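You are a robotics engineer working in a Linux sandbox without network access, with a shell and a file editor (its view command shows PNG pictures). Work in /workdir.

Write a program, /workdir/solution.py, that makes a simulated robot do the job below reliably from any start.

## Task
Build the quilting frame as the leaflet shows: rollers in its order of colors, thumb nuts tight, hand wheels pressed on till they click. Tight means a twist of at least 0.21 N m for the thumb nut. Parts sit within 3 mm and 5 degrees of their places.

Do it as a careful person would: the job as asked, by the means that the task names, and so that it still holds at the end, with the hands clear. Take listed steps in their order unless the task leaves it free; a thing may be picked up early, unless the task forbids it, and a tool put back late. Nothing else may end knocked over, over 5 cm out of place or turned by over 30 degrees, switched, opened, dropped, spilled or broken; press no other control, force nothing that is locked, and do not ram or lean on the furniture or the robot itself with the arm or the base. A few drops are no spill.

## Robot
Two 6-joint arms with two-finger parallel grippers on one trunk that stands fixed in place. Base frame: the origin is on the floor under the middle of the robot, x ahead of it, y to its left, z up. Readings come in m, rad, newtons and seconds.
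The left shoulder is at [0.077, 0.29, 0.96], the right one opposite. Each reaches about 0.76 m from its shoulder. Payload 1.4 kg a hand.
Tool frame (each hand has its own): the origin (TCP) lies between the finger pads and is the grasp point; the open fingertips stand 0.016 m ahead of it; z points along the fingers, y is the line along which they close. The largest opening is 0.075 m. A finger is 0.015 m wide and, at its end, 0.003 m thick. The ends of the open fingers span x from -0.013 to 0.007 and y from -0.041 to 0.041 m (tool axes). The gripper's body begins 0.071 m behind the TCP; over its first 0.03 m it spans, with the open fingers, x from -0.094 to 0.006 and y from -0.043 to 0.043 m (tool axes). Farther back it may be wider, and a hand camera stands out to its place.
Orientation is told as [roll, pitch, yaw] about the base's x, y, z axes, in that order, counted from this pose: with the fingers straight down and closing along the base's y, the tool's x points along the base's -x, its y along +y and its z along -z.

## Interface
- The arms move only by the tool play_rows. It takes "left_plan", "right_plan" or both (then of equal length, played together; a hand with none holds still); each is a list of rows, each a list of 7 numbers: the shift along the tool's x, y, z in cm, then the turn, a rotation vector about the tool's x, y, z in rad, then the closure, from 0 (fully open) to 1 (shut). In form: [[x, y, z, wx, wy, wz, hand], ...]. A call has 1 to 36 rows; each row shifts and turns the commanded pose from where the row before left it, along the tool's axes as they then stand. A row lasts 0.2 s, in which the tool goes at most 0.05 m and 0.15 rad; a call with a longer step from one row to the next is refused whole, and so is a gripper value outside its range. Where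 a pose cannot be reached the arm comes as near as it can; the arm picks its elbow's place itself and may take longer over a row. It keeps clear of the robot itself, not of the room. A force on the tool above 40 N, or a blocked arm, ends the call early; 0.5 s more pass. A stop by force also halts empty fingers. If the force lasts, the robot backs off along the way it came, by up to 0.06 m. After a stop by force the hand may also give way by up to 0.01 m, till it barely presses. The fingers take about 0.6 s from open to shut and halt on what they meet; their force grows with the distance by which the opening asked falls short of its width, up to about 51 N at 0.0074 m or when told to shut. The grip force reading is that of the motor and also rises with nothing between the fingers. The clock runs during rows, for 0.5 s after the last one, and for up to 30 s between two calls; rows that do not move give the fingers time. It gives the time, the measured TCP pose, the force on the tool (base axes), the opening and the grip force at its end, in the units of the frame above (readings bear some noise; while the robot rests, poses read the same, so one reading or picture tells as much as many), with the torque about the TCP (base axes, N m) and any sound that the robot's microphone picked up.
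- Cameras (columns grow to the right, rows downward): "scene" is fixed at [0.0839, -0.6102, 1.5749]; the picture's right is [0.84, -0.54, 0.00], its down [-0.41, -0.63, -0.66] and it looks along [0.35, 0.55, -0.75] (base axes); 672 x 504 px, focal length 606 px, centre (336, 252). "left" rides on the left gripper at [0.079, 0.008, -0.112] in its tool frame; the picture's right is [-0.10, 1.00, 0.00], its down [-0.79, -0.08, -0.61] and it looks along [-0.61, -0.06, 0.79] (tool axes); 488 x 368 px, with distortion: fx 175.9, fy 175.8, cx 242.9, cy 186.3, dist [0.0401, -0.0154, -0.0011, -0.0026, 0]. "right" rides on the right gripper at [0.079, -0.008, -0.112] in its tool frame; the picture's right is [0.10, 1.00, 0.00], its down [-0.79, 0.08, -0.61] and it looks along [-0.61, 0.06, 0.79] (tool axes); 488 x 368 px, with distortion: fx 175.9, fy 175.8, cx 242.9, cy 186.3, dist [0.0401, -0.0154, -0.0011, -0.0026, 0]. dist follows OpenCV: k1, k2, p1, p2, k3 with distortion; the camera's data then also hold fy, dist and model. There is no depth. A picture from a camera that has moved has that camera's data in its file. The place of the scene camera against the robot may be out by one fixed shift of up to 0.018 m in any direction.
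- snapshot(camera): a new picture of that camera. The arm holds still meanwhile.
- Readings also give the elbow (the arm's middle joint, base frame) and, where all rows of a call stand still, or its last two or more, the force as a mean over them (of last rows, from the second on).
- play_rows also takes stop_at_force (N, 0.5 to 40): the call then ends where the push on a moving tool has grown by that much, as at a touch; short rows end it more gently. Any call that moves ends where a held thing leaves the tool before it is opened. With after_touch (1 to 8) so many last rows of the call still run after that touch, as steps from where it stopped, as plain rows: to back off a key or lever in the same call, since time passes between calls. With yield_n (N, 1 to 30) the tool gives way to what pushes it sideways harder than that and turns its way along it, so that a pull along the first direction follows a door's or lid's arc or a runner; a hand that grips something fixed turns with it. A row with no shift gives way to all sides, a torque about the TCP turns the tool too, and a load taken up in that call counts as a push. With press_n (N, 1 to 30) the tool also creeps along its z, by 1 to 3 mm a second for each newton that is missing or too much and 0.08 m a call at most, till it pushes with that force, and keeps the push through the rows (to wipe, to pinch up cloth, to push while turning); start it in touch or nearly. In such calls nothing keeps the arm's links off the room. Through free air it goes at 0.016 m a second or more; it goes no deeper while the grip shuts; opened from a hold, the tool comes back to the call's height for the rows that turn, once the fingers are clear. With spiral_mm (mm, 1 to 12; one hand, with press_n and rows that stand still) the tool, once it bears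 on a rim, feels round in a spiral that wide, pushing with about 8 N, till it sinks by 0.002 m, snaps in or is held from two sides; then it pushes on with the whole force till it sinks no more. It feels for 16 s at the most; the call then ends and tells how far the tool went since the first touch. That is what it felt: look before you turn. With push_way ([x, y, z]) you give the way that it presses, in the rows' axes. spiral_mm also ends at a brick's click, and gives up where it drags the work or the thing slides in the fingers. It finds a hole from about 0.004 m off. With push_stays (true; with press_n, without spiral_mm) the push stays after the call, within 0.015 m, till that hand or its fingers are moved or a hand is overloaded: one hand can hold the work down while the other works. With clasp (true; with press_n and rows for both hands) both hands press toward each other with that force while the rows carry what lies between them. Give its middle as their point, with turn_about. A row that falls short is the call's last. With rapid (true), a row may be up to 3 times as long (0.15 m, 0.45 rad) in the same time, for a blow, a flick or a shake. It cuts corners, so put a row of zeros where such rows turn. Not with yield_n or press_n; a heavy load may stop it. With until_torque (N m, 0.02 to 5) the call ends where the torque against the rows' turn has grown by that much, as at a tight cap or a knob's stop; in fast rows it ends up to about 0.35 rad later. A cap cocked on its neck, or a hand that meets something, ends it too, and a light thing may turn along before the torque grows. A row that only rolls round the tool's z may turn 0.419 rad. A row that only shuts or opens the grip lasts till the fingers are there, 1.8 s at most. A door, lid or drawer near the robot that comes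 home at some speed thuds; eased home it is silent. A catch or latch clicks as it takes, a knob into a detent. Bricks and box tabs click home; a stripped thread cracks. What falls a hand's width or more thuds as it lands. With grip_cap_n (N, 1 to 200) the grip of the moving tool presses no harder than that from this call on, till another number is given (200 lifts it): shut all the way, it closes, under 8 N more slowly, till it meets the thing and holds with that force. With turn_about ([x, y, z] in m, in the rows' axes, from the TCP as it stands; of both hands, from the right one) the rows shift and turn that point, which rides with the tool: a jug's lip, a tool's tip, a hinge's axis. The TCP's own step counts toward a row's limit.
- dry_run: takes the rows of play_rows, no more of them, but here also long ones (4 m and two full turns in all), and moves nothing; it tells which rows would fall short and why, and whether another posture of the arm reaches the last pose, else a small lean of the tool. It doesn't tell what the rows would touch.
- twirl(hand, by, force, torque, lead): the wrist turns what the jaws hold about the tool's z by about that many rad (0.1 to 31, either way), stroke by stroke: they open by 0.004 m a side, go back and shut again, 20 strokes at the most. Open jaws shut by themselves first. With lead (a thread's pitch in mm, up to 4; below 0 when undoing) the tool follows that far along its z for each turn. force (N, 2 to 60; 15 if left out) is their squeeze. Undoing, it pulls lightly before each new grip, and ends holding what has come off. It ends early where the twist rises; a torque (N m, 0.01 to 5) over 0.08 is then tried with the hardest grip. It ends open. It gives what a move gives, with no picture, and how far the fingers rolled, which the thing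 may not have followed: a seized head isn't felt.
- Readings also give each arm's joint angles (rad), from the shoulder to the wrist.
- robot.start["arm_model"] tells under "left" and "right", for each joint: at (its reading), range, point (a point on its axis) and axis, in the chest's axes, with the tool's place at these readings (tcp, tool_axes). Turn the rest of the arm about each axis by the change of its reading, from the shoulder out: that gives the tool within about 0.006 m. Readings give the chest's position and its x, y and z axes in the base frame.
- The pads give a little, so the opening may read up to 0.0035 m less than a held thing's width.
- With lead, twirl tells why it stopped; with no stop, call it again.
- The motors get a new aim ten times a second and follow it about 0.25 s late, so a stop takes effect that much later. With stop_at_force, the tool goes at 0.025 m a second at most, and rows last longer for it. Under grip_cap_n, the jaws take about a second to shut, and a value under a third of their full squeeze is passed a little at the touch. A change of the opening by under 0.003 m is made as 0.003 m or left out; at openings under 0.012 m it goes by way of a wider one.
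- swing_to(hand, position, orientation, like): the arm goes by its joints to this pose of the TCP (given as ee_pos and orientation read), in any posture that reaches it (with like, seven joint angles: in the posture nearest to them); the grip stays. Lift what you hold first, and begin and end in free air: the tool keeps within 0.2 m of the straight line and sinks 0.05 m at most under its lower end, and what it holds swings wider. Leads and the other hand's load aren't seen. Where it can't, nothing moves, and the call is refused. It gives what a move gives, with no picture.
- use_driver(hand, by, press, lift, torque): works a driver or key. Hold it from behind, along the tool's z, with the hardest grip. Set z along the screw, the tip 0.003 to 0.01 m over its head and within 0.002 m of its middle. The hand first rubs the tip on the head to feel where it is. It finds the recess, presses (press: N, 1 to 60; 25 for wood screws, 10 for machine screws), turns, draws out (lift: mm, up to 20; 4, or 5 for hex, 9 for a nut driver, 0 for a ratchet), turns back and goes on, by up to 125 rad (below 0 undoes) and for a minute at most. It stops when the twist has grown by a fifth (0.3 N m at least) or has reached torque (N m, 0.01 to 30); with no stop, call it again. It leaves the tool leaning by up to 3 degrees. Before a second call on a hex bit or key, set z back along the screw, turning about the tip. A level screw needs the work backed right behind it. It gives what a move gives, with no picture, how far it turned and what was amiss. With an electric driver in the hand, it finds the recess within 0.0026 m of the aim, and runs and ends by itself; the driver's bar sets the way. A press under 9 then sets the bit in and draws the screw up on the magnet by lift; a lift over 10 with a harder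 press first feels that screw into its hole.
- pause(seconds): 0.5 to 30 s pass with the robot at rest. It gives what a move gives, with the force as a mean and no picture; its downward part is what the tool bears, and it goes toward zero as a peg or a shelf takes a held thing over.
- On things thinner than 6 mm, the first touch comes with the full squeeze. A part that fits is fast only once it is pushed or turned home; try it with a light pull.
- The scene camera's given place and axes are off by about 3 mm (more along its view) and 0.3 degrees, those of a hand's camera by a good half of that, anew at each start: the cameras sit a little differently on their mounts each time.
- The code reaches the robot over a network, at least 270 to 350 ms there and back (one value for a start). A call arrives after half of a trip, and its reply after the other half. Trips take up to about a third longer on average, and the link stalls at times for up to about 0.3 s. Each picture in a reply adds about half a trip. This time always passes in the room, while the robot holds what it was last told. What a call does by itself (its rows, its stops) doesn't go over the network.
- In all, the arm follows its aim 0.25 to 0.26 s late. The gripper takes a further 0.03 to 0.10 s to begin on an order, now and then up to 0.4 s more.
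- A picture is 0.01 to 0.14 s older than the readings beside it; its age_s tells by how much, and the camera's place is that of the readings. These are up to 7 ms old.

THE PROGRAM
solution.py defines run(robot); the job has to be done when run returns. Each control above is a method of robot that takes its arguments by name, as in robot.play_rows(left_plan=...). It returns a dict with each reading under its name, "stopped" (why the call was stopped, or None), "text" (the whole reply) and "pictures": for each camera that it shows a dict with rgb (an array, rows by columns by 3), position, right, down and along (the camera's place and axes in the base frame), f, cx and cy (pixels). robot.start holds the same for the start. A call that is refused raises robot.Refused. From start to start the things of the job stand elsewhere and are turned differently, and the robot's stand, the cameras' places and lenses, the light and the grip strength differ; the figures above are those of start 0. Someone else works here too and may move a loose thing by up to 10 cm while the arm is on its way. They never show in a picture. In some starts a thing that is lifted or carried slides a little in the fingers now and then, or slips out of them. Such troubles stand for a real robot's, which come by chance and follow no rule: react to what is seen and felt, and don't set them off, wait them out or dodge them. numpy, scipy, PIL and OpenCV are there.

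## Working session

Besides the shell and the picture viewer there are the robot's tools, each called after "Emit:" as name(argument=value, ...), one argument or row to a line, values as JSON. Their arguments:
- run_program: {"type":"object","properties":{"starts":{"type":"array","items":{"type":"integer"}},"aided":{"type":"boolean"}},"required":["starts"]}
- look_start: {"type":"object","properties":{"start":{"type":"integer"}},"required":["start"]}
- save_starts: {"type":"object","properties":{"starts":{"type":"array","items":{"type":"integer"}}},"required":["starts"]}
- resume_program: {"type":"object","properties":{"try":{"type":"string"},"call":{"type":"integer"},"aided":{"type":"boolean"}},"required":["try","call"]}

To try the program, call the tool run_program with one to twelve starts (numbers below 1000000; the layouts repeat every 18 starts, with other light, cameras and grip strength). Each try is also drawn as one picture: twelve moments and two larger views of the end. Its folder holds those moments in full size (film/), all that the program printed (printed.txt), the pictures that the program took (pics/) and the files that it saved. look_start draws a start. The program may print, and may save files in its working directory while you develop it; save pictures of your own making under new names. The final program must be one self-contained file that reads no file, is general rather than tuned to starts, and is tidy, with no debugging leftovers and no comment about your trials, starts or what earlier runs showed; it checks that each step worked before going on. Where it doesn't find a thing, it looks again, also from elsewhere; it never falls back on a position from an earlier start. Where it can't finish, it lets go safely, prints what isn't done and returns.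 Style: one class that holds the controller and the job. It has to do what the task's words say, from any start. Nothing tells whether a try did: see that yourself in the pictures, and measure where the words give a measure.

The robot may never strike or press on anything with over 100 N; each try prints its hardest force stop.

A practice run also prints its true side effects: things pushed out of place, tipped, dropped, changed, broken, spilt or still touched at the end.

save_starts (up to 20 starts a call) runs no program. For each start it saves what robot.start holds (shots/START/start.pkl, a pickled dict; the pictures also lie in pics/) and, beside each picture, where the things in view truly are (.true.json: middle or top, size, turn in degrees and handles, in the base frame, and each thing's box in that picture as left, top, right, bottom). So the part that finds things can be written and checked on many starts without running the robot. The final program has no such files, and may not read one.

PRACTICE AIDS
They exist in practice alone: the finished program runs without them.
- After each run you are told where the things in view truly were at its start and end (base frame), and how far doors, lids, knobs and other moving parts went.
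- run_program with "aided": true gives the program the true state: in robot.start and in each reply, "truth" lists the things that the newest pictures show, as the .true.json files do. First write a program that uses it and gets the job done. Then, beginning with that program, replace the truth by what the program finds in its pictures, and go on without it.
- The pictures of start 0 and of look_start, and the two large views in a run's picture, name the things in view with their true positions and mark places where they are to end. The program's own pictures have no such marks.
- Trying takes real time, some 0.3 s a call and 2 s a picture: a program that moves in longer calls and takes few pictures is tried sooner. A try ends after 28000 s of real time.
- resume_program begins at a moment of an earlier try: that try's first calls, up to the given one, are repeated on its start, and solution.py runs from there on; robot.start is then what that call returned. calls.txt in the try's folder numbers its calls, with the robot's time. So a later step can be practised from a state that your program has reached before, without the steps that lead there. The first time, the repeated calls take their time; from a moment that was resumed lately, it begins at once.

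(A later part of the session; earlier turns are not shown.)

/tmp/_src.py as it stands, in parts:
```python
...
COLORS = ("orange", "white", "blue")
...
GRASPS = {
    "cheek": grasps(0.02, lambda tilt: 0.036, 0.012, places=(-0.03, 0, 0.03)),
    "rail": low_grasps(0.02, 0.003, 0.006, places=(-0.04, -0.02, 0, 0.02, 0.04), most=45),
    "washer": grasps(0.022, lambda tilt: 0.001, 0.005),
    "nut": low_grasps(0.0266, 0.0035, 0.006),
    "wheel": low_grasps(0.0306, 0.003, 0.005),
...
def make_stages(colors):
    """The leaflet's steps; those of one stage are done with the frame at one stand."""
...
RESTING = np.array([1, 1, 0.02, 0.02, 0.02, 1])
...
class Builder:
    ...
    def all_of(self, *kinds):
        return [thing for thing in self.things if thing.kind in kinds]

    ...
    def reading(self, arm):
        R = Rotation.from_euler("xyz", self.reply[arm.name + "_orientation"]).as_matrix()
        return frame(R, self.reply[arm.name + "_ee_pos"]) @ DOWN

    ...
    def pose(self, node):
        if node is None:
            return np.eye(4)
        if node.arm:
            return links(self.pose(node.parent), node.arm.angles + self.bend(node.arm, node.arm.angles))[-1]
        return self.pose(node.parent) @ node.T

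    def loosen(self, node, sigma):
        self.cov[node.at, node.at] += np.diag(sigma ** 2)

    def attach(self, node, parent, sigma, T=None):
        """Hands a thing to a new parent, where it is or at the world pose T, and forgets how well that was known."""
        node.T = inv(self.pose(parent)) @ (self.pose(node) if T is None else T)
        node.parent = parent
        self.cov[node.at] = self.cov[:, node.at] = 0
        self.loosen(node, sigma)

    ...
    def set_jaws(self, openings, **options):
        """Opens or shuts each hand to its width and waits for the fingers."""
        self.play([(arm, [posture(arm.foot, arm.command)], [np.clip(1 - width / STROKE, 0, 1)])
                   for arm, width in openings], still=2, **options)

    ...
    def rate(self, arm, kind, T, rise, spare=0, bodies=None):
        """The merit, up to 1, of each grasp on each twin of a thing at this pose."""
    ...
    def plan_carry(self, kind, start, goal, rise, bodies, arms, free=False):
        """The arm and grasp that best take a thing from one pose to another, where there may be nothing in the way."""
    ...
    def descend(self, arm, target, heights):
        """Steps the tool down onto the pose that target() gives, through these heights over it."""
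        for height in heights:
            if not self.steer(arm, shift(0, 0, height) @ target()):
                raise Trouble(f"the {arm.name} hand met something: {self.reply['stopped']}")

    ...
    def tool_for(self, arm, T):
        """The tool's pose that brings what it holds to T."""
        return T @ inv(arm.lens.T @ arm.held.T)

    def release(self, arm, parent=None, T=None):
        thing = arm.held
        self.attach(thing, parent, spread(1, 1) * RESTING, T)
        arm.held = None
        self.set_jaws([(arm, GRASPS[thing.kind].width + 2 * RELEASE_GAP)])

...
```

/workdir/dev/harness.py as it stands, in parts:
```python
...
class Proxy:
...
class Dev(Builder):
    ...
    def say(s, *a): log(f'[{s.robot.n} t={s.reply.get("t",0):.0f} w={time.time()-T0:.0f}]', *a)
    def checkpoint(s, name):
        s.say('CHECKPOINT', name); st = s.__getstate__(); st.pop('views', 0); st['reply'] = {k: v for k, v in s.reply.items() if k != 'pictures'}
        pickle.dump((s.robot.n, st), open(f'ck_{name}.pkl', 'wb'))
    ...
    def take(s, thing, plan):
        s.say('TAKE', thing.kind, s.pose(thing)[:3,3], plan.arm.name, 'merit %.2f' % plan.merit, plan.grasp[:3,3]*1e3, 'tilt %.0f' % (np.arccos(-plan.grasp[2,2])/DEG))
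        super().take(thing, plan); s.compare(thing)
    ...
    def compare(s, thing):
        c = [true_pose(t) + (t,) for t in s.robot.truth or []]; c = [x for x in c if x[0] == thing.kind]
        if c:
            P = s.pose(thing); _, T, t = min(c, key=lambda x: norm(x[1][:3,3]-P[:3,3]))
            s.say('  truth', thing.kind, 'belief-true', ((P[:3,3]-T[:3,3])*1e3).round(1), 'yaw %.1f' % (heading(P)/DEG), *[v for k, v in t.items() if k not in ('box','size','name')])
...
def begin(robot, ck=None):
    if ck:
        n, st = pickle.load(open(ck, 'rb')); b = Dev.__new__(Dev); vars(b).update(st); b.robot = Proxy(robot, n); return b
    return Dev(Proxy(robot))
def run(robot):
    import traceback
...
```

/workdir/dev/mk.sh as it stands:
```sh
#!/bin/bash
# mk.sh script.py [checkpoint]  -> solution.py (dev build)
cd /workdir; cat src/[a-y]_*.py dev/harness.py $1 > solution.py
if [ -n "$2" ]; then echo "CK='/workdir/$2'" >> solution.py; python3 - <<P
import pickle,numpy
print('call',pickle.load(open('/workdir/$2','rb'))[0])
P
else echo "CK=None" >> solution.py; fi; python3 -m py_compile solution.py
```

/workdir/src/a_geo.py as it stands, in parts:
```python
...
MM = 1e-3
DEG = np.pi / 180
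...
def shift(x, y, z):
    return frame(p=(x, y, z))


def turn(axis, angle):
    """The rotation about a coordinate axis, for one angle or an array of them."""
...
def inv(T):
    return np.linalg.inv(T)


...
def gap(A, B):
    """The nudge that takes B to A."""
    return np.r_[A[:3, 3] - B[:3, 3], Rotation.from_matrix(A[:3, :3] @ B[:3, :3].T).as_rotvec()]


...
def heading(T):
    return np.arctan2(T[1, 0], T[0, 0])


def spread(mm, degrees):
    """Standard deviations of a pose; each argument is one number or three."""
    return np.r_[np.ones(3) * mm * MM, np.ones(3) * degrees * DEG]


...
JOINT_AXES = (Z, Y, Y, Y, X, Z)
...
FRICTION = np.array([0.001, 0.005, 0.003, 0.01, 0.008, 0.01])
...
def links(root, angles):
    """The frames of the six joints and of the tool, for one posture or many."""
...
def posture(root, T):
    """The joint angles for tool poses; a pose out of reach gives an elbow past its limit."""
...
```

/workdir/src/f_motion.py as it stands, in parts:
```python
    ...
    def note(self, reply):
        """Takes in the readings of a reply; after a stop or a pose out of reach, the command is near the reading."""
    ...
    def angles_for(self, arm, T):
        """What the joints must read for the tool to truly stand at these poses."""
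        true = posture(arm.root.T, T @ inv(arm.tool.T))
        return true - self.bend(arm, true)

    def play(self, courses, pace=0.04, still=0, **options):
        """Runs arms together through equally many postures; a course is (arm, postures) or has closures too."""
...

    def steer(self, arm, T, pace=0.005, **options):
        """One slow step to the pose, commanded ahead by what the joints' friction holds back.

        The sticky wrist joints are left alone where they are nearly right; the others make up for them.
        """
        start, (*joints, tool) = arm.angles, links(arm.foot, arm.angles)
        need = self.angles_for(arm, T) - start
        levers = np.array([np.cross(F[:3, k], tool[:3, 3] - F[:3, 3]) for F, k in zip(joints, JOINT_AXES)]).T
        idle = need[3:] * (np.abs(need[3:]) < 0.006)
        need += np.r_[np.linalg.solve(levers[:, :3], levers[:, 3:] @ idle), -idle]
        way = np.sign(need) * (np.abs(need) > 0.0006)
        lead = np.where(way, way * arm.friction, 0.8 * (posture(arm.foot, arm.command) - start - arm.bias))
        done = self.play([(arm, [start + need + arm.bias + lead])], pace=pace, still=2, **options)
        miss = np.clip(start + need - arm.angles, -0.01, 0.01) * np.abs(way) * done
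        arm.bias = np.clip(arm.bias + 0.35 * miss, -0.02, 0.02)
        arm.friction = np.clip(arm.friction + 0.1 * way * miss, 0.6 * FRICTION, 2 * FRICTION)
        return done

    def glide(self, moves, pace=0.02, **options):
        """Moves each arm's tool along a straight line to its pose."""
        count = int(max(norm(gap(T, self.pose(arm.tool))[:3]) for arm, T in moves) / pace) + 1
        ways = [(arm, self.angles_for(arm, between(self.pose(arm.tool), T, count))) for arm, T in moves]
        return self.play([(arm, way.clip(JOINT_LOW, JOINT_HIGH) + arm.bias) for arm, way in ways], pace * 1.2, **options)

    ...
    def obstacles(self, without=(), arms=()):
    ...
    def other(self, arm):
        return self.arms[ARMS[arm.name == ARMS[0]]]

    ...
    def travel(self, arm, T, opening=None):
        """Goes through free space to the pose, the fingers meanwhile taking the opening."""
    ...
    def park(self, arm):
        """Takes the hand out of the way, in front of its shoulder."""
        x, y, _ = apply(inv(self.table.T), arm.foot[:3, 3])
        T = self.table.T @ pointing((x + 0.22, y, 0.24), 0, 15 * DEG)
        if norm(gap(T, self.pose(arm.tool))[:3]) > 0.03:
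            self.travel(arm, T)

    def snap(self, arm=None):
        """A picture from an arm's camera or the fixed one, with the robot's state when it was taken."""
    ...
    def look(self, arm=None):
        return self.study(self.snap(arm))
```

```bash
cd /workdir && python3 - <<'P'
import re
s=open('src/f_motion.py').read()
a=s.index('    def steer(');b=s.index('    def glide(')
s=s[:a]+'''    def steer(self, arm, T, pace=0.002, **options):
        """One slow step to the pose, commanded ahead by what the joints' friction holds back.

        The sticky wrist joints are left alone where they are nearly right; the others make up for them.
        """
        start, (*joints, tool) = arm.angles, links(arm.foot, arm.angles)
        need = self.angles_for(arm, T) - start
        levers = np.array([np.cross(F[:3, k], tool[:3, 3] - F[:3, 3]) for F, k in zip(joints, JOINT_AXES)]).T
        idle = need[3:] * (np.abs(need[3:]) < 0.006)
        need += np.r_[np.linalg.solve(levers[:, :3], levers[:, 3:] @ idle), -idle]
        share = np.clip(np.abs(need) / 0.004, 0, 1)
        lead = np.clip(posture(arm.foot, arm.command) - start - arm.bias, -FRICTION, FRICTION)
        lead += share * (np.sign(need) * FRICTION - lead)
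        done = self.play([(arm, [start + need + lead + arm.bias])], pace=pace, still=2, **options)
        arm.bias = np.clip(arm.bias + 0.1 * done * share * (start + need - arm.angles), -0.02, 0.02)
        return done

'''+s[b:]
open('src/f_motion.py','w').write(s)
s=open('dev/harness.py').read()
s=s.replace("b.robot = Proxy(robot, n); return b","b.robot = Proxy(robot, n)\n        for a in b.arms.values(): vars(a).setdefault('trips', 5)\n        return b")
open('dev/harness.py','w').write(s)
P
cat > dev/x6.py <<'E'
def tr(b):
    for t in b.robot.truth or []:
        if t['name']=='thumb nut': b.say('   TRUE',{k:v for k,v in t.items() if k not in('box','size','name')})
def script(b):
    S=make_stages(COLORS)[2];f=S[9]
    nut=min(b.all_of('nut'),key=lambda t:t.T[0,3]);arm=b.arms['right']
    goal=b.pose(b.base)@f.goal
    G=GRASPS['nut'];G.cost=G.cost*20
    plan=b.plan_carry('nut',b.pose(nut),goal,f.rise,b.obstacles([nut]),[arm])
    b.park(b.other(arm));b.take(nut,plan)
    def target(): return b.tool_for(arm,b.pose(b.base)@f.goal@plan.goal)
    b.travel(arm,shift(*f.rise)@target());b.look(arm)
    b.descend(arm,target,f.entry+np.array([.012,.008]));b.look(arm)
    vars(b).update(nut=nut,f=f,plan=plan);b.checkpoint('nut0')
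    for h in (.005,.002,0,-.002,-.004,-.006,-.008,-.01):
        b.descend(arm,target,[f.entry+h]);b.look(arm);b.compare(nut)
        if gap(b.pose(arm.tool),shift(0,0,f.entry+h)@target())[2]>.004: break
    b.checkpoint('nut')
    for k in range(6):
        r=b.robot.twirl(hand='right',by=6.28 if k<2 else 25,force=15,torque=0.25,lead=1.0);b.note(r);arm.command=b.reading(arm)
        b.say(r['text']);arm.held=None;b.snap(arm);b.snap();tr(b)
E
dev/mk.sh dev/x6.py runs/014_start2/ck_k11.pkl
```

```text
call 334
```

Emit:
resume_program(
  try="014_start2",
  call=334,
  aided=true,
)

```text
start 2: the program ran to its end; ended at 874 s after 50 calls; force stops 0; side effects: qf nut0 is still touched; picture: runs/019_start2/film.png
truly, at the start (base frame, m): frame base middle [0.559, -0.009, 0.792], turned -92.0 degrees; side cheek middle [0.54, -0.191, 0.767], turned -85.0 degrees; cap rail middle [0.597, -0.315, 0.747], turned -90.0 degrees; side cheek middle [0.56, -0.246, 0.767], turned -90.0 degrees; cap rail middle [0.543, -0.366, 0.747], turned -88.0 degrees; orange roller middle [0.563, 0.167, 0.76], turned -90.0 degrees; white roller middle [0.563, 0.271, 0.76], turned -90.0 degrees; blue roller middle [0.563, 0.219, 0.76], turned -90.0 degrees; washer middle [0.442, 0.421, 0.756], turned -8.0 degrees; washer middle [0.496, 0.413, 0.756], turned -8.0 degrees; washer middle [0.549, 0.406, 0.756], turned -8.0 degrees; washer middle [0.603, 0.398, 0.756], turned -8.0 degrees; hand wheel middle [0.422, 0.341, 0.749], turned 3.0 degrees; hand wheel middle [0.546, 0.338, 0.749], turned -5.0 degrees; hand wheel middle [0.737, 0.354, 0.749], turned -27.0 degrees; thumb nut middle [0.448, -0.42, 0.748], turned 3.0 degrees
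truly, at the end (base frame, m): frame base middle [0.51, -0.026, 0.792], turned -101.0 degrees; side cheek middle [0.49, -0.125, 0.785], turned -101.0 degrees; cap rail middle [0.527, 0.072, 0.82], turned -101.0 degrees; side cheek middle [0.527, 0.072, 0.785], turned -101.0 degrees; cap rail middle [0.492, -0.124, 0.822], turned -101.0 degrees; orange roller middle [0.45, -0.022, 0.806], turned -11.0 degrees; white roller middle [0.507, -0.033, 0.806], turned -11.0 degrees; blue roller middle [0.564, -0.044, 0.806], turned -11.0 degrees; washer middle [0.4, -0.108, 0.83], turned -65.0 degrees; washer middle [0.438, 0.09, 0.828], turned -39.0 degrees; washer middle [0.619, 0.055, 0.828], turned -41.0 degrees; washer middle [0.583, -0.142, 0.83], turned -54.0 degrees; hand wheel middle [0.546, 0.338, 0.749], turned -5.0 degrees; hand wheel middle [0.737, 0.354, 0.749], turned -27.0 degrees; thumb nut middle [0.4, -0.107, 0.843], turned -17.0 degrees; thumb nut middle [0.537, -0.422, 0.748], turned -17.0 degrees
```

```bash
cd /workdir && cut -c1-330 runs/019_start2/log.txt | grep -v '^left_\|^chest\|joint\|elbow' | head -150
```

```text
[335 t=654 w=3] TAKE nut [ 0.447 -0.419  0.74 ] right merit 1.00 [-0.   0.  19.5] tilt 0
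[337 t=659 w=7] look 337 right jump [-0.399  0.152  0.814  0.083 -0.053  0.209] ba5/40 ch9/20 nu8/21 nu9/6 nu7/35
[339 t=664 w=8]   steer r err [ 0.2 -0.8 -0.3  0.2 -0.2 -0.1] F [-0.4, 0.0, 2.0] z 36.7
[340 t=664 w=9] look 340 right jump [ 0.129  0.491  0.193 -0.003 -0.012 -0.007] nu7/16 nu7/45
[341 t=667 w=10]   steer r err [-0.4 -0.6 -0.2  0.3 -0.1 -0.3] F [0.0, 0.0, 1.3] z 28.0
[342 t=669 w=11]   steer r err [ 0.4 -0.9  0.2  0.3 -0.1 -0.3] F [-3.0, -0.1, 1.6] z 19.7
[343 t=671 w=12]   jaws [('r', 0, 0.0251, 58.9)]
[345 t=673 w=15] look 345 right jump [-0.135 -0.068 -0.145 -0.075  0.042  0.027] ba6/32 ch9/9 nu8/8 nu6/30 held moved [-0.2   -0.225  0.284  0.152  0.048  0.038]
[345 t=673 w=15]   truth nut belief-true [-0.4  1.   0.5] yaw -21.3 [0.448, -0.421, 0.814] 2.0 0 [0.805, 0.822]
[347 t=678 w=21] look 347 right jump [-1.533 -0.328  0.944  0.158 -0.071 -0.021] ba7/121 or7/25 bl7/17 ch1/52 ch6/27 ra1/73 ra4/19 cr8/32 wh8/30 st1/45 wh9/19 wh9/25 nu4/30 wa6/24 wa7/11 wa1/11 held moved [-0.064  0.009  0.072  0.037  0.003  0.003]
[348 t=682 w=23]   steer r err [-0.3 -0.3  1.4  0.1  0.4 -0.2] F [-4.1, -2.5, -0.6] z 138.7
[349 t=684 w=25]   steer r err [ 0.5  0.1  1.8  0.3  0.  -0.2] F [0.9, 0.0, 1.3] z 135.0
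[350 t=684 w=25] look 350 right jump [-0.007 -0.139  0.445 -0.018 -0.118 -0.138] ba7/113 or5/16 bl6/15 ch2/53 ch6/27 ra1/78 ra5/23 cr8/32 wh7/33 st1/45 wh9/20 wh9/26 nu5/31 wa7/20 wa7/12 wa3/11 held moved [-0.022 -0.     0.072  0.055 -0.005 -0.004]
[350 t=684 w=25] CHECKPOINT nut0
[351 t=686 w=27]   steer r err [ 1.1 -0.1  2.   0.2 -0.2 -0.3] F [-0.7, 0.2, 2.4] z 132.3
[352 t=686 w=28] look 352 right jump [-0.209 -0.134  0.308  0.017 -0.069 -0.053] ba7/115 or6/16 bl6/14 ch1/52 ch5/27 ra1/78 ra4/23 cr8/30 wh8/32 st1/46 wh9/20 wh10/24 nu5/31 wa8/20 wa8/12 wa2/11 held moved [-0.012  0.005  0.072  0.055 -0.003 -0.002]
[352 t=686 w=28]   truth nut belief-true [-0.9  1.9  0.3] yaw 27.9 [0.397, -0.104, 0.861] 50.0 1 [0.852, 0.87]
[353 t=689 w=30]   steer r err [ 0.8 -0.3  1.5  0.2 -0.2 -0.3] F [-0.5, -0.7, 1.6] z 128.9
[354 t=689 w=30] look 354 right jump [-0.026 -0.111  0.287 -0.001 -0.033 -0.046] ba7/116 or6/18 bl6/12 ch1/54 ch6/29 ra1/80 ra5/24 cr7/31 wh8/34 st1/49 wh9/21 wh9/24 nu5/30 wa8/19 wa8/12 wa2/11 held moved [-0.027 -0.002  0.057  0.03  -0.006 -0.004]
[354 t=689 w=30]   truth nut belief-true [-1.2  1.5  0.4] yaw 27.9 [0.397, -0.104, 0.857] 50.0 1 [0.848, 0.866]
[355 t=691 w=32]   steer r err [ 1.1 -0.1  2.5  0.1 -0.2 -0.4] F [-0.5, -1.2, 1.6] z 127.9
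[356 t=691 w=33] look 356 right jump [-0.001 -0.163  0.133 -0.012 -0.017 -0.013] ba7/113 or6/18 bl6/13 ch1/54 ch5/29 ra1/80 ra5/24 cr7/31 wh7/33 st1/49 wh9/20 wh9/24 nu4/30 wa7/17 wa7/12 wa2/10 held moved [-0.012 -0.     0.047  0.028  0.002  0.001]
[356 t=691 w=33]   truth nut belief-true [-1.2  1.8  0.4] yaw 27.9 [0.397, -0.104, 0.856] 50.0 1 [0.847, 0.865]
[357 t=693 w=35]   steer r err [ 0.1 -0.6  0.3  0.  -0.1 -0.3] F [0.7, 0.7, 1.8] z 123.8
[358 t=693 w=37] look 358 right jump [-0.101 -0.348  0.047  0.022  0.013 -0.01 ] ba7/116 or6/20 bl5/11 ch1/54 ch5/30 ra1/81 ra5/24 cr8/29 wh7/31 st1/50 wh9/20 wh9/25 nu3/30 wa5/12 wa8/12 wa2/11 held moved [-0.004 -0.006  0.026 -0.002 -0.006 -0.005]
[358 t=693 w=37]   truth nut belief-true [-0.8  1.2 -0.2] yaw 27.9 [0.396, -0.104, 0.851] 50.0 1 [0.843, 0.86]
[359 t=696 w=42]   steer r err [ 0.4 -0.6  1.9  0.1 -0.2 -0.3] F [-1.3, -1.4, 0.7] z 123.4
[360 t=696 w=44] look 360 right jump [-0.1   -0.157  0.016  0.003 -0.    -0.015] ba7/114 or6/21 bl5/11 ch1/53 ch6/30 ra1/82 ra4/24 cr8/30 wh7/31 st1/49 wh9/20 wh9/25 nu3/30 wa5/12 wa8/12 wa2/11 held moved [-0.007 -0.006  0.023 -0.007 -0.003 -0.002]
[360 t=696 w=44]   truth nut belief-true [-0.9  1.1 -0.4] yaw 27.9 [0.396, -0.104, 0.851] 50.0 1 [0.843, 0.86]
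[361 t=698 w=47]   steer r err [ 1.2 -0.1  1.  -0.   0.  -0.3] F [-4.5, -3.5, -0.8] z 120.5
[362 t=698 w=48] look 362 right jump [-0.112  0.037 -0.005  0.011 -0.025  0.007] ba7/115 or7/20 bl4/9 ch1/57 ch6/29 ra1/82 ra5/24 cr7/29 wh7/30 st1/54 wh9/22 wh9/23 nu3/31 wa4/10 wa8/12 wa2/10 held moved [ 0.006  0.005  0.005 -0.012 -0.002 -0.001]
[362 t=698 w=48]   truth nut belief-true [-0.9  0.8 -0.3] yaw 28.0 [0.397, -0.103, 0.848] 51.0 0 [0.84, 0.857]
[363 t=700 w=51]   steer r err [ 1.  -0.1  0.3 -0.1  0.1 -0.3] F [0.3, -0.9, 2.2] z 117.9
[364 t=700 w=53] look 364 right jump [ 0.025 -0.27   0.09  -0.012 -0.031 -0.027] ba7/115 or7/21 bl5/9 ch2/58 ch6/31 ra1/84 ra4/24 cr7/30 wh7/28 st1/55 wh9/20 wh9/24 nu3/31 wa3/8 wa8/13 wa2/11 held moved [-0.006  0.003 -0.005 -0.004  0.004  0.003]
[364 t=700 w=53]   truth nut belief-true [-1.   0.9  0. ] yaw 28.0 [0.397, -0.103, 0.846] 51.0 0 [0.837, 0.854]
[365 t=703 w=58]   steer r err [ 0.6 -0.4  0.6 -0.1  0.  -0.2] F [3.1, 1.2, 2.7] z 116.1
[366 t=703 w=60] look 366 right jump [-0.137 -0.074 -0.321 -0.058  0.024 -0.014] ba7/121 or6/25 bl5/9 ch2/58 ch5/32 ra1/84 ra5/25 cr7/29 wh7/28 st1/56 wh9/21 wh9/24 nu3/30 wa2/5 wa7/12 wa3/11 held moved [-0.006 -0.006  0.006 -0.003 -0.    -0.   ]
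[366 t=703 w=60]   truth nut belief-true [-1.4  1.2 -0.1] yaw 28.0 [0.397, -0.104, 0.843] 51.0 0 [0.835, 0.852]
[366 t=703 w=60] CHECKPOINT nut
   !! 367 twirl the arm has no room for the strokes {}
[367 t=734 w=125] t: 733.8
right_ee_pos: [0.3963, -0.0958, 0.8528]
right_orientation: [0.012, -0.028, -1.29]
right_ft_force: [3.1, 1.4, 0.6]
right_wrist_torque: [0.03, -0.17, 0.07]
right_opening: 0.027
right_gripper_force: 12.5
fingers rolled: 1.833
strokes: 5
stopped: the arm has no room for the strokes
[369 t=734 w=129]    TRUE {'centre': [0.397, -0.104, 0.843], 'yaw': -43.0, 'tilt': 0, 'foot_top_z': [0.835, 0.852]}
[369 t=734 w=129]    TRUE {'centre': [0.537, -0.422, 0.748], 'yaw': -17.0, 'tilt': 0, 'foot_top_z': [0.74, 0.757]}
   !! 370 twirl the arm has no room for the strokes {}
[370 t=764 w=179] t: 763.9
right_ee_pos: [0.3959, -0.0931, 0.8504]
right_orientation: [0.021, -0.024, -1.307]
right_ft_force: [4.0, 1.7, -0.7]
right_wrist_torque: [-0.14, 0.0, 0.02]
right_opening: 0.0258
right_gripper_force: 16.1
fingers rolled: 0.611
strokes: 3
stopped: the arm has no room for the strokes
[372 t=764 w=183]    TRUE {'centre': [0.399, -0.106, 0.843], 'yaw': -58.0, 'tilt': 0, 'foot_top_z': [0.835, 0.852]}
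[372 t=764 w=183]    TRUE {'centre': [0.537, -0.422, 0.748], 'yaw': -17.0, 'tilt': 0, 'foot_top_z': [0.74, 0.757]}
   !! 373 twirl the arm has no room for the strokes {}
[373 t=791 w=229] t: 791.3
right_ee_pos: [0.3968, -0.0891, 0.8487]
right_orientation: [0.01, -0.012, -1.41]
right_ft_force: [3.4, 1.6, 0.2]
right_wrist_torque: [-0.06, -0.08, 0.06]
right_opening: 0.027
right_gripper_force: 15.8
fingers rolled: 0.052
strokes: 3
stopped: the arm has no room for the strokes
[375 t=791 w=233]    TRUE {'centre': [0.399, -0.106, 0.843], 'yaw': -35.0, 'tilt': 0, 'foot_top_z': [0.835, 0.852]}
[375 t=791 w=233]    TRUE {'centre': [0.537, -0.422, 0.748], 'yaw': -17.0, 'tilt': 0, 'foot_top_z': [0.74, 0.757]}
   !! 376 twirl the arm has no room for the strokes {}
[376 t=819 w=277] t: 818.6
right_ee_pos: [0.397, -0.0843, 0.8488]
right_orientation: [-0.004, 0.016, -1.464]
right_ft_force: [4.6, 2.1, 0.9]
right_wrist_torque: [-0.08, 0.02, 0.06]
right_opening: 0.0254
right_gripper_force: 15.8
fingers rolled: 0.052
strokes: 3
stopped: the arm has no room for the strokes
[378 t=819 w=280]    TRUE {'centre': [0.399, -0.106, 0.843], 'yaw': -21.0, 'tilt': 0, 'foot_top_z': [0.835, 0.852]}
[378 t=819 w=280]    TRUE {'centre': [0.537, -0.422, 0.748], 'yaw': -17.0, 'tilt': 0, 'foot_top_z': [0.74, 0.757]}
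   !! 379 twirl the arm has no room for the strokes {}
[379 t=846 w=333] t: 846.1
right_ee_pos: [0.4009, -0.0849, 0.8471]
right_orientation: [-0.019, 0.031, -1.597]
right_ft_force: [3.7, 3.4, 0.1]
right_wrist_torque: [-0.19, -0.06, 0.0]
right_opening: 0.0254
right_gripper_force: 16.2
fingers rolled: 0.052
strokes: 3
stopped: the arm has no room for the strokes
[381 t=846 w=338]    TRUE {'centre': [0.4, -0.107, 0.843], 'yaw': -24.0, 'tilt': 0, 'foot_top_z': [0.835, 0.852]}
[381 t=846 w=338]    TRUE {'centre': [0.537, -0.422, 0.748], 'yaw': -17.0, 'tilt': 0, 'foot_top_z': [0.74, 0.757]}
   !! 382 twirl the arm has no room for the strokes {}
[382 t=872 w=391] t: 872.4
right_ee_pos: [0.4007, -0.0872, 0.8435]
right_orientation: [-0.012, 0.044, -1.604]
right_ft_force: [0.4, 1.3, 0.1]
right_wrist_torque: [0.01, -0.02, 0.06]
right_opening: 0.0266
right_gripper_force: 12.1
fingers rolled: 0.052
strokes: 3
stopped: the arm has no room for the strokes
[384 t=872 w=396]    TRUE {'centre': [0.4, -0.107, 0.843], 'yaw': -17.0, 'tilt': 0, 'foot_top_z': [0.835, 0.852]}
[384 t=872 w=396]    TRUE {'centre': [0.537, -0.422, 0.748], 'yaw': -17.0, 'tilt': 0, 'foot_top_z': [0.74, 0.757]}
```

View /workdir/runs/019_start2/film.png

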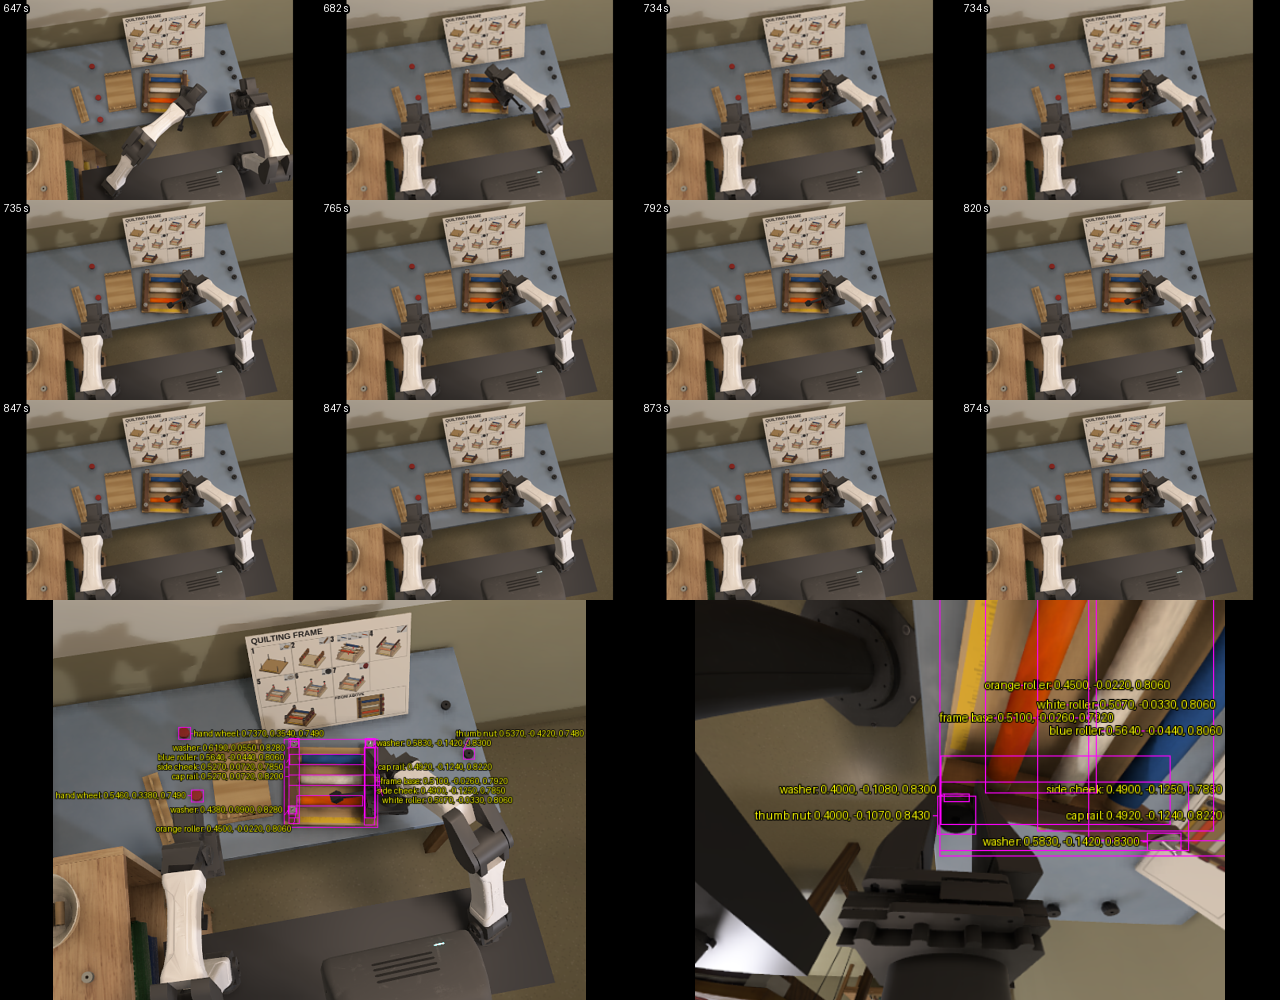

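```bash
cd /workdir && cat > dev/x7.py <<'E'
def tr(b):
    for t in b.robot.truth or []:
        if t['name']=='thumb nut' and t['centre'][2]>.8 or t['name']=='frame base': b.say('   TRUE',{k:v for k,v in t.items() if k not in('box','size','name')})
def runs(ok):
    best=(0,0)
    for i in range(36):
        n=0
        while n<36 and ok[(i+n)%36]: n+=1
        best=max(best,(n,i))
    return best
def script(b):
    f,plan,nut=b.f,b.plan,b.nut;arm=b.arms['right']
    def target(): return b.tool_for(arm,b.pose(b.base)@f.goal@plan.goal)
    for h in (-.012,-.014,-.016):
        b.descend(arm,target,[f.entry+h]);b.look(arm);tr(b)
    M=b.rate(arm,'nut',b.pose(b.base)@f.goal,(0,0,.01),.004,b.obstacles());n,i=runs(M[plan.index]>.3);b.say(n,i)
    lo,hi=i*10*DEG,(i+n-1)*10*DEG
    hold=inv(arm.lens.T@nut.T);z=(inv(b.pose(b.base))@b.pose(nut))[2,3]
    def at(a,z): return b.pose(b.base)@shift(*f.seat[:2,3],z)@turn(Z,a)@hold
    a0=heading(plan.goal)%(2*np.pi)
    if a0<lo: a0+=2*np.pi
    b.release(arm,b.base);b.look(arm);tr(b)
    for k in range(14):
        b.play([(arm,b.angles_for(arm,np.array([at(a,z) for a in np.linspace(a0,hi,int(abs(hi-a0)/.13)+2)[1:]])))],still=2);b.look(arm);tr(b);a0=lo
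        b.set_jaws([(arm,0)],grip_cap_n=15)
        A=np.linspace(hi,lo,int((hi-lo)/.13)+2)[1:];z-=(hi-lo)/2/np.pi*MM
        b.play([(arm,b.angles_for(arm,np.array([at(a,z) for a in A])))],still=2);b.say('turned',b.reply['right_wrist_torque'],b.reply['right_ft_force'],gap(b.pose(arm.tool),at(lo,z))*U);b.look(arm);tr(b)
        b.set_jaws([(arm,.036)])
E
dev/mk.sh dev/x7.py runs/019_start2/ck_nut.pkl
```

```text
call 366
```

Emit:
resume_program(
  try="019_start2",
  call=366,
  aided=true,
)

```text
start 2: the program ran to its end; ended at 1008 s after 95 calls; force stops 0; side effects: none; picture: runs/020_start2/film.png
truly, at the start (base frame, m): frame base middle [0.559, -0.009, 0.792], turned -92.0 degrees; side cheek middle [0.54, -0.191, 0.767], turned -85.0 degrees; cap rail middle [0.597, -0.315, 0.747], turned -90.0 degrees; side cheek middle [0.56, -0.246, 0.767], turned -90.0 degrees; cap rail middle [0.543, -0.366, 0.747], turned -88.0 degrees; orange roller middle [0.563, 0.167, 0.76], turned -90.0 degrees; white roller middle [0.563, 0.271, 0.76], turned -90.0 degrees; blue roller middle [0.563, 0.219, 0.76], turned -90.0 degrees; washer middle [0.442, 0.421, 0.756], turned -8.0 degrees; washer middle [0.496, 0.413, 0.756], turned -8.0 degrees; washer middle [0.549, 0.406, 0.756], turned -8.0 degrees; washer middle [0.603, 0.398, 0.756], turned -8.0 degrees; hand wheel middle [0.422, 0.341, 0.749], turned 3.0 degrees; hand wheel middle [0.546, 0.338, 0.749], turned -5.0 degrees; hand wheel middle [0.737, 0.354, 0.749], turned -27.0 degrees; thumb nut middle [0.448, -0.42, 0.748], turned 3.0 degrees
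truly, at the end (base frame, m): frame base middle [0.503, -0.025, 0.792], turned -102.0 degrees; side cheek middle [0.48, -0.123, 0.785], turned -102.0 degrees; cap rail middle [0.524, 0.072, 0.82], turned -102.0 degrees; side cheek middle [0.523, 0.072, 0.785], turned -102.0 degrees; cap rail middle [0.482, -0.123, 0.82], turned -103.0 degrees; orange roller middle [0.444, -0.019, 0.806], turned -13.0 degrees; white roller middle [0.5, -0.032, 0.806], turned -12.0 degrees; blue roller middle [0.557, -0.045, 0.806], turned -12.0 degrees; washer middle [0.391, -0.102, 0.828], turned -113.0 degrees; washer middle [0.434, 0.093, 0.828], turned -41.0 degrees; washer middle [0.615, 0.053, 0.828], turned -43.0 degrees; washer middle [0.572, -0.142, 0.828], turned -53.0 degrees; hand wheel middle [0.422, 0.341, 0.749], turned 3.0 degrees; hand wheel middle [0.546, 0.338, 0.749], turned -5.0 degrees; hand wheel middle [0.737, 0.354, 0.749], turned -27.0 degrees; thumb nut middle [0.391, -0.103, 0.837], turned 50.0 degrees
```

```bash
cd /workdir && grep -v ' look ' runs/020_start2/log.txt | sed "s/'centre': //;s/'foot_top_z': //" | grep -v "0.792\]" | cut -c1-200 | head -120
```

```text
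[367 t=705 w=57]   steer r err [ 0.5 -0.9  1.7 -0.2 -0.1 -0. ] F [4.6, 2.3, 6.1] z 115.3
[368 t=705 w=59]    TRUE {[0.397, -0.103, 0.843], 'yaw': 51.0, 'tilt': 0, [0.835, 0.852]}
[369 t=707 w=65]   steer r err [ 0.2 -0.5  2.8 -0.1 -0.2  0.1] F [-3.3, -4.9, 9.3] z 114.4
[370 t=707 w=67]    TRUE {[0.397, -0.103, 0.843], 'yaw': 51.0, 'tilt': 0, [0.835, 0.852]}
[371 t=710 w=74]   steer r err [ 0.2 -0.3  5.1 -0.  -0.4  0.3] F [5.0, 0.8, 15.2] z 114.7
[372 t=710 w=75]    TRUE {[0.397, -0.103, 0.843], 'yaw': 51.0, 'tilt': 0, [0.835, 0.852]}
[372 t=710 w=76] 25 28
[372 t=710 w=76]   truth nut belief-true [-1.3  0.5 -0.6] yaw 28.6 [0.397, -0.103, 0.843] 51.0 0 [0.835, 0.852]
[373 t=712 w=80]   jaws [('r', 0.0366, 0.037, 0.1)]
[374 t=712 w=80]    TRUE {[0.397, -0.103, 0.843], 'yaw': 51.0, 'tilt': 0, [0.835, 0.852]}
[376 t=718 w=87]    TRUE {[0.397, -0.103, 0.843], 'yaw': 52.0, 'tilt': 0, [0.835, 0.852]}
[377 t=721 w=91]   jaws [('r', 0, 0.027, 12.5)]
[378 t=728 w=113] turned [0.01, -0.11, 0.08] [4.6, 1.3, -0.2] [-0.659 -0.379  0.301 -0.38  -0.016  1.251]
[379 t=728 w=115]    TRUE {[0.397, -0.104, 0.843], 'yaw': 172.0, 'tilt': 0, [0.834, 0.851]}
[380 t=731 w=118]   jaws [('r', 0.036, 0.0362, 0.0)]
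[382 t=739 w=125]    TRUE {[0.397, -0.104, 0.843], 'yaw': 172.0, 'tilt': 0, [0.834, 0.851]}
[383 t=742 w=129]   jaws [('r', 0, 0.0258, 9.4)]
[384 t=750 w=155] turned [-0.01, -0.07, 0.06] [3.7, 1.9, 1.1] [0.249 0.242 1.146 0.233 0.243 1.176]
[385 t=750 w=158]    TRUE {[0.397, -0.104, 0.842], 'yaw': -68.0, 'tilt': 0, [0.834, 0.851]}
[386 t=752 w=163]   jaws [('r', 0.036, 0.0357, 0.0)]
[388 t=760 w=171]    TRUE {[0.397, -0.104, 0.842], 'yaw': -66.0, 'tilt': 0, [0.834, 0.851]}
[389 t=763 w=175]   jaws [('r', 0, 0.0266, 14.6)]
[390 t=771 w=199] turned [-0.12, 0.05, 0.09] [4.2, 2.2, 0.7] [-0.271 -0.394  0.957 -0.249  0.298  0.976]
[391 t=771 w=201]    TRUE {[0.397, -0.104, 0.841], 'yaw': 59.0, 'tilt': 0, [0.833, 0.85]}
[392 t=773 w=204]   jaws [('r', 0.036, 0.0363, 0.0)]
[394 t=781 w=212]    TRUE {[0.397, -0.104, 0.841], 'yaw': 61.0, 'tilt': 0, [0.833, 0.85]}
[395 t=784 w=217]   jaws [('r', 0, 0.0272, 14.4)]
[396 t=792 w=255] turned [-0.04, -0.21, 0.07] [3.8, 3.3, -0.7] [ 0.22  -0.453  0.786  0.062 -0.241  1.612]
[397 t=792 w=257]    TRUE {[0.397, -0.104, 0.841], 'yaw': -177.0, 'tilt': 0, [0.832, 0.849]}
[398 t=794 w=264]   jaws [('r', 0.036, 0.0362, 0.2)]
[400 t=802 w=277]    TRUE {[0.397, -0.104, 0.841], 'yaw': -177.0, 'tilt': 0, [0.832, 0.849]}
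[401 t=806 w=286]   jaws [('r', 0, 0.027, 9.5)]
[402 t=814 w=327] turned [-0.03, -0.23, 0.1] [3.5, 1.5, 0.5] [-0.291 -0.243  0.158 -0.236 -0.134  1.455]
[403 t=814 w=331]    TRUE {[0.396, -0.104, 0.84], 'yaw': -57.0, 'tilt': 0, [0.832, 0.849]}
[404 t=816 w=338]   jaws [('r', 0.036, 0.0357, 0.3)]
[406 t=824 w=348]    TRUE {[0.396, -0.104, 0.84], 'yaw': -57.0, 'tilt': 0, [0.832, 0.849]}
[407 t=827 w=357]   jaws [('r', 0, 0.0256, 10.7)]
[408 t=835 w=401] turned [-0.06, -0.21, 0.1] [3.2, 2.8, -0.3] [ 0.155 -0.328  0.174 -0.213  0.074  1.358]
[409 t=835 w=404]    TRUE {[0.396, -0.104, 0.839], 'yaw': 67.0, 'tilt': 0, [0.831, 0.848]}
[410 t=837 w=410]   jaws [('r', 0.036, 0.0355, 0.0)]
[412 t=845 w=422]    TRUE {[0.396, -0.104, 0.839], 'yaw': 70.0, 'tilt': 0, [0.831, 0.848]}
[413 t=848 w=430]   jaws [('r', 0, 0.0266, 13.9)]
   !! 414 play_rows stopped in row 33 (right hand): the held thing left the tool; the commanded pose is now the measured one {}
[414 t=856 w=468] turned [0.04, 0.05, -0.03] [0.5, -0.6, -0.6] [ -0.435 -15.165  -2.209  -4.037  -0.175   2.428]
[415 t=856 w=470]    TRUE {[0.395, -0.102, 0.839], 'yaw': -85.0, 'tilt': 0, [0.83, 0.848]}
[416 t=859 w=476]   jaws [('r', 0.036, 0.036, 0.0)]
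[418 t=866 w=492]    TRUE {[0.395, -0.102, 0.839], 'yaw': -77.0, 'tilt': 0, [0.831, 0.848]}
[419 t=869 w=498]   jaws [('r', 0, 0.0272, 14.3)]
   !! 420 play_rows stopped in row 22 (right hand): the held thing left the tool; the commanded pose is now the measured one {}
[420 t=875 w=520] turned [-0.05, 0.03, -0.04] [3.6, 1.3, 0.4] [16.561  3.901 -1.518 -2.406 -3.778 89.284]
[421 t=875 w=522]    TRUE {[0.394, -0.102, 0.839], 'yaw': -90.0, 'tilt': 0, [0.83, 0.848]}
[422 t=877 w=527]   jaws [('r', 0.036, 0.036, 0.0)]
[425 t=888 w=541]    TRUE {[0.394, -0.102, 0.839], 'yaw': -89.0, 'tilt': 0, [0.83, 0.848]}
[426 t=891 w=550]   jaws [('r', 0, 0.0267, 14.1)]
   !! 427 play_rows stopped in row 16 (right hand): the held thing left the tool; the commanded pose is now the measured one {}
[427 t=896 w=571] turned [-0.02, -0.08, 0.03] [0.3, 1.7, 0.8] [ 11.617  11.965  -0.035  -1.752  -4.963 132.424]
[428 t=896 w=574]    TRUE {[0.393, -0.102, 0.839], 'yaw': -90.0, 'tilt': 0, [0.83, 0.848]}
[429 t=898 w=580]   jaws [('r', 0.036, 0.036, 0.2)]
[432 t=910 w=602]    TRUE {[0.393, -0.102, 0.839], 'yaw': -89.0, 'tilt': 0, [0.83, 0.848]}
[433 t=913 w=609]   jaws [('r', 0, 0.0269, 14.7)]
[434 t=921 w=639] turned [-0.08, 0.15, 0.06] [6.4, 2.9, 0.1] [-1.368  1.167 -1.167  0.602  0.419  1.289]
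[435 t=921 w=641]    TRUE {[0.393, -0.102, 0.838], 'yaw': 65.0, 'tilt': 0, [0.83, 0.847]}
[436 t=924 w=645]   jaws [('r', 0.036, 0.0365, 0.0)]
[438 t=932 w=651]    TRUE {[0.393, -0.102, 0.838], 'yaw': 67.0, 'tilt': 0, [0.83, 0.847]}
[439 t=935 w=655]   jaws [('r', 0, 0.0267, 16.0)]
[440 t=943 w=680] turned [0.01, -0.1, 0.1] [4.4, 4.4, 0.5] [-0.966  1.883 -1.45   0.792  0.192  1.049]
[441 t=943 w=683]    TRUE {[0.393, -0.103, 0.838], 'yaw': -168.0, 'tilt': 0, [0.829, 0.846]}
[442 t=945 w=687]   jaws [('r', 0.036, 0.0355, 0.0)]
[444 t=953 w=695]    TRUE {[0.393, -0.103, 0.838], 'yaw': -167.0, 'tilt': 0, [0.829, 0.846]}
[445 t=956 w=700]   jaws [('r', 0, 0.0272, 14.4)]
   !! 446 play_rows stopped in row 35 (right hand): the held thing left the tool; the commanded pose is now the measured one {}
[446 t=964 w=728] turned [-0.04, -0.03, -0.02] [0.9, -1.0, 0.9] [ -2.836 -13.731  -2.209  -3.261   0.442   0.703]
[447 t=964 w=729]    TRUE {[0.391, -0.1, 0.837], 'yaw': 50.0, 'tilt': 0, [0.829, 0.846]}
[448 t=967 w=734]   jaws [('r', 0.036, 0.036, 0.1)]
[450 t=975 w=743]    TRUE {[0.391, -0.1, 0.837], 'yaw': 50.0, 'tilt': 0, [0.829, 0.846]}
[451 t=978 w=749]   jaws [('r', 0, 0.027, 15.1)]
   !! 452 play_rows stopped in row 15 (right hand): the held thing left the tool; the commanded pose is now the measured one {}
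[452 t=982 w=766] turned [0.04, 0.02, -0.05] [1.9, 1.6, 1.0] [  9.922  14.446  -0.142  -0.933  -4.945 138.39 ]
[453 t=982 w=768]    TRUE {[0.391, -0.102, 0.837], 'yaw': 50.0, 'tilt': 0, [0.829, 0.846]}
[454 t=985 w=773]   jaws [('r', 0.036, 0.036, 0.1)]
[457 t=997 w=789]    TRUE {[0.391, -0.102, 0.837], 'yaw': 50.0, 'tilt': 0, [0.829, 0.846]}
[458 t=1000 w=795]   jaws [('r', 0, 0.0274, 15.6)]
   !! 459 play_rows stopped in row 15 (right hand): the held thing left the tool; the commanded pose is now the measured one {}
[459 t=1005 w=813] turned [0.02, -0.04, -0.01] [-3.1, -0.9, -0.6] [ 10.341  12.316  -1.836  -1.566  -4.891 138.493]
[460 t=1005 w=815]    TRUE {[0.391, -0.103, 0.837], 'yaw': 50.0, 'tilt': 0, [0.829, 0.846]}
[461 t=1007 w=819]   jaws [('r', 0.036, 0.036, 0.0)]
```

```bash
cd /workdir
cat dev/stiff.py; cat > dev/x8.py <<'E'
def tr(b):
    for t in b.robot.truth or []:
        if t['name']=='thumb nut' and t['centre'][2]>.8: return t['centre'],t['yaw'],[u['yaw'] for u in b.robot.truth if u['name']=='frame base']
def script(b):
    f,plan,nut=b.f,b.plan,b.nut;arm=b.arms['right']
    hold=inv(arm.lens.T@nut.T);arm.held=None;b.attach(nut,b.base,spread(.5,1),b.pose(b.base)@f.seat)
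    b.robot.n=461;b.note(b.robot.start);arm.command=b.reading(arm);arm.closure=1-.036/.075;arm.bias*=0
    b.loosen(b.base,spread(5,1.5)*RESTING);b.look(arm);b.look(arm);b.compare(b.base)
    def at(a,z=f.seat[2,3]): return b.pose(b.base)@shift(*f.seat[:2,3],z)@turn(Z,a)@hold
    a=heading(inv(b.pose(b.base))@b.pose(arm.tool)@inv(hold))
    b.steer(arm,at(a));b.look(arm);b.steer(arm,at(a))
    b.set_jaws([(arm,0)],grip_cap_n=200)
    for k in range(26):
        a-=3*DEG
        b.play([(arm,b.angles_for(arm,np.array([at(a)])))],still=3);r=b.reply
        e=(gap(b.pose(arm.tool),at(a))*U).round(1);b.snap(arm)
        b.say('turn',k,r['right_wrist_torque'],r['right_ft_force'],e,tr(b),arm.opening)
E
dev/mk.sh dev/x8.py runs/019_start2/ck_nut.pkl
```

```text
import sys;sys.path.insert(0,'dev')
from kin import *
import pickle
np.set_printoptions(precision=3,suppress=True,linewidth=170)
def meas(r,h):
    T=np.eye(4);T[:3,:3]=Ro.from_euler('xyz',r[h+'_orientation']).as_matrix()@DOWN;T[:3,3]=r[h+'_ee_pos'];return T
def jac(h,q):
    T=fk(h,q);J=np.zeros((6,6))
    for i in range(6):
        d=np.zeros(6);d[i]=1e-6;U=fk(h,q+d);J[:3,i]=(U[:3,3]-T[:3,3])/1e-6;J[3:,i]=Ro.from_matrix(U[:3,:3]@T[:3,:3].T).as_rotvec()/1e-6
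    return J
X=[];Y=[]
for f in ['runs/003_start2/log.pkl','runs/004_start2/log.pkl']:
  for e in pickle.load(open(f,'rb')):
    if e[0]!='move' or e[4]['stopped']: continue
    _,tag,h,T,r=e;qc=ik(h,T);q=ik(h,meas(r,h))
    if qc is None or q is None: continue
    tau=jac(h,q).T@np.r_[r[h+'_ft_force'],r[h+'_wrist_torque']]
    X.append(q-qc);Y.append(tau)
X=np.array(X);Y=np.array(Y)
for j in range(6):
    k=np.polyfit(X[:,j],Y[:,j],1);print(j,k,'corr',np.corrcoef(X[:,j],Y[:,j])[0,1],'tau range',np.percentile(Y[:,j],[2,50,98]),'dq',np.percentile(X[:,j],[2,50,98]))
call 366
```

Emit:
resume_program(
  try="020_start2",
  call=461,
  aided=true,
)

```text
start 2: the program ran to its end; ended at 1076 s after 58 calls; force stops 0; side effects: qf nut0 is still touched; picture: runs/021_start2/film.png
truly, at the start (base frame, m): frame base middle [0.559, -0.009, 0.792], turned -92.0 degrees; side cheek middle [0.54, -0.191, 0.767], turned -85.0 degrees; cap rail middle [0.597, -0.315, 0.747], turned -90.0 degrees; side cheek middle [0.56, -0.246, 0.767], turned -90.0 degrees; cap rail middle [0.543, -0.366, 0.747], turned -88.0 degrees; orange roller middle [0.563, 0.167, 0.76], turned -90.0 degrees; white roller middle [0.563, 0.271, 0.76], turned -90.0 degrees; blue roller middle [0.563, 0.219, 0.76], turned -90.0 degrees; washer middle [0.442, 0.421, 0.756], turned -8.0 degrees; washer middle [0.496, 0.413, 0.756], turned -8.0 degrees; washer middle [0.549, 0.406, 0.756], turned -8.0 degrees; washer middle [0.603, 0.398, 0.756], turned -8.0 degrees; hand wheel middle [0.422, 0.341, 0.749], turned 3.0 degrees; hand wheel middle [0.546, 0.338, 0.749], turned -5.0 degrees; hand wheel middle [0.737, 0.354, 0.749], turned -27.0 degrees; thumb nut middle [0.448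, -0.42, 0.748], turned 3.0 degrees
truly, at the end (base frame, m): frame base middle [0.538, -0.121, 0.792], turned -145.0 degrees; side cheek middle [0.455, -0.178, 0.785], turned -145.0 degrees; cap rail middle [0.62, -0.062, 0.82], turned -145.0 degrees; side cheek middle [0.62, -0.063, 0.785], turned -145.0 degrees; cap rail middle [0.457, -0.179, 0.82], turned -145.0 degrees; orange roller middle [0.499, -0.077, 0.806], turned -55.0 degrees; white roller middle [0.532, -0.124, 0.806], turned -55.0 degrees; blue roller middle [0.566, -0.17, 0.806], turned -55.0 degrees; washer middle [0.404, -0.102, 0.828], turned -156.0 degrees; washer middle [0.567, 0.013, 0.828], turned -83.0 degrees; washer middle [0.674, -0.139, 0.828], turned -84.0 degrees; washer middle [0.511, -0.254, 0.828], turned -95.0 degrees; hand wheel middle [0.422, 0.341, 0.749], turned 3.0 degrees; hand wheel middle [0.546, 0.338, 0.749], turned -5.0 degrees; hand wheel middle [0.737, 0.354, 0.749], turned -27.0 degrees; thumb nut middle [0.403, -0.102, 0.837], turned 7.0 degrees
```

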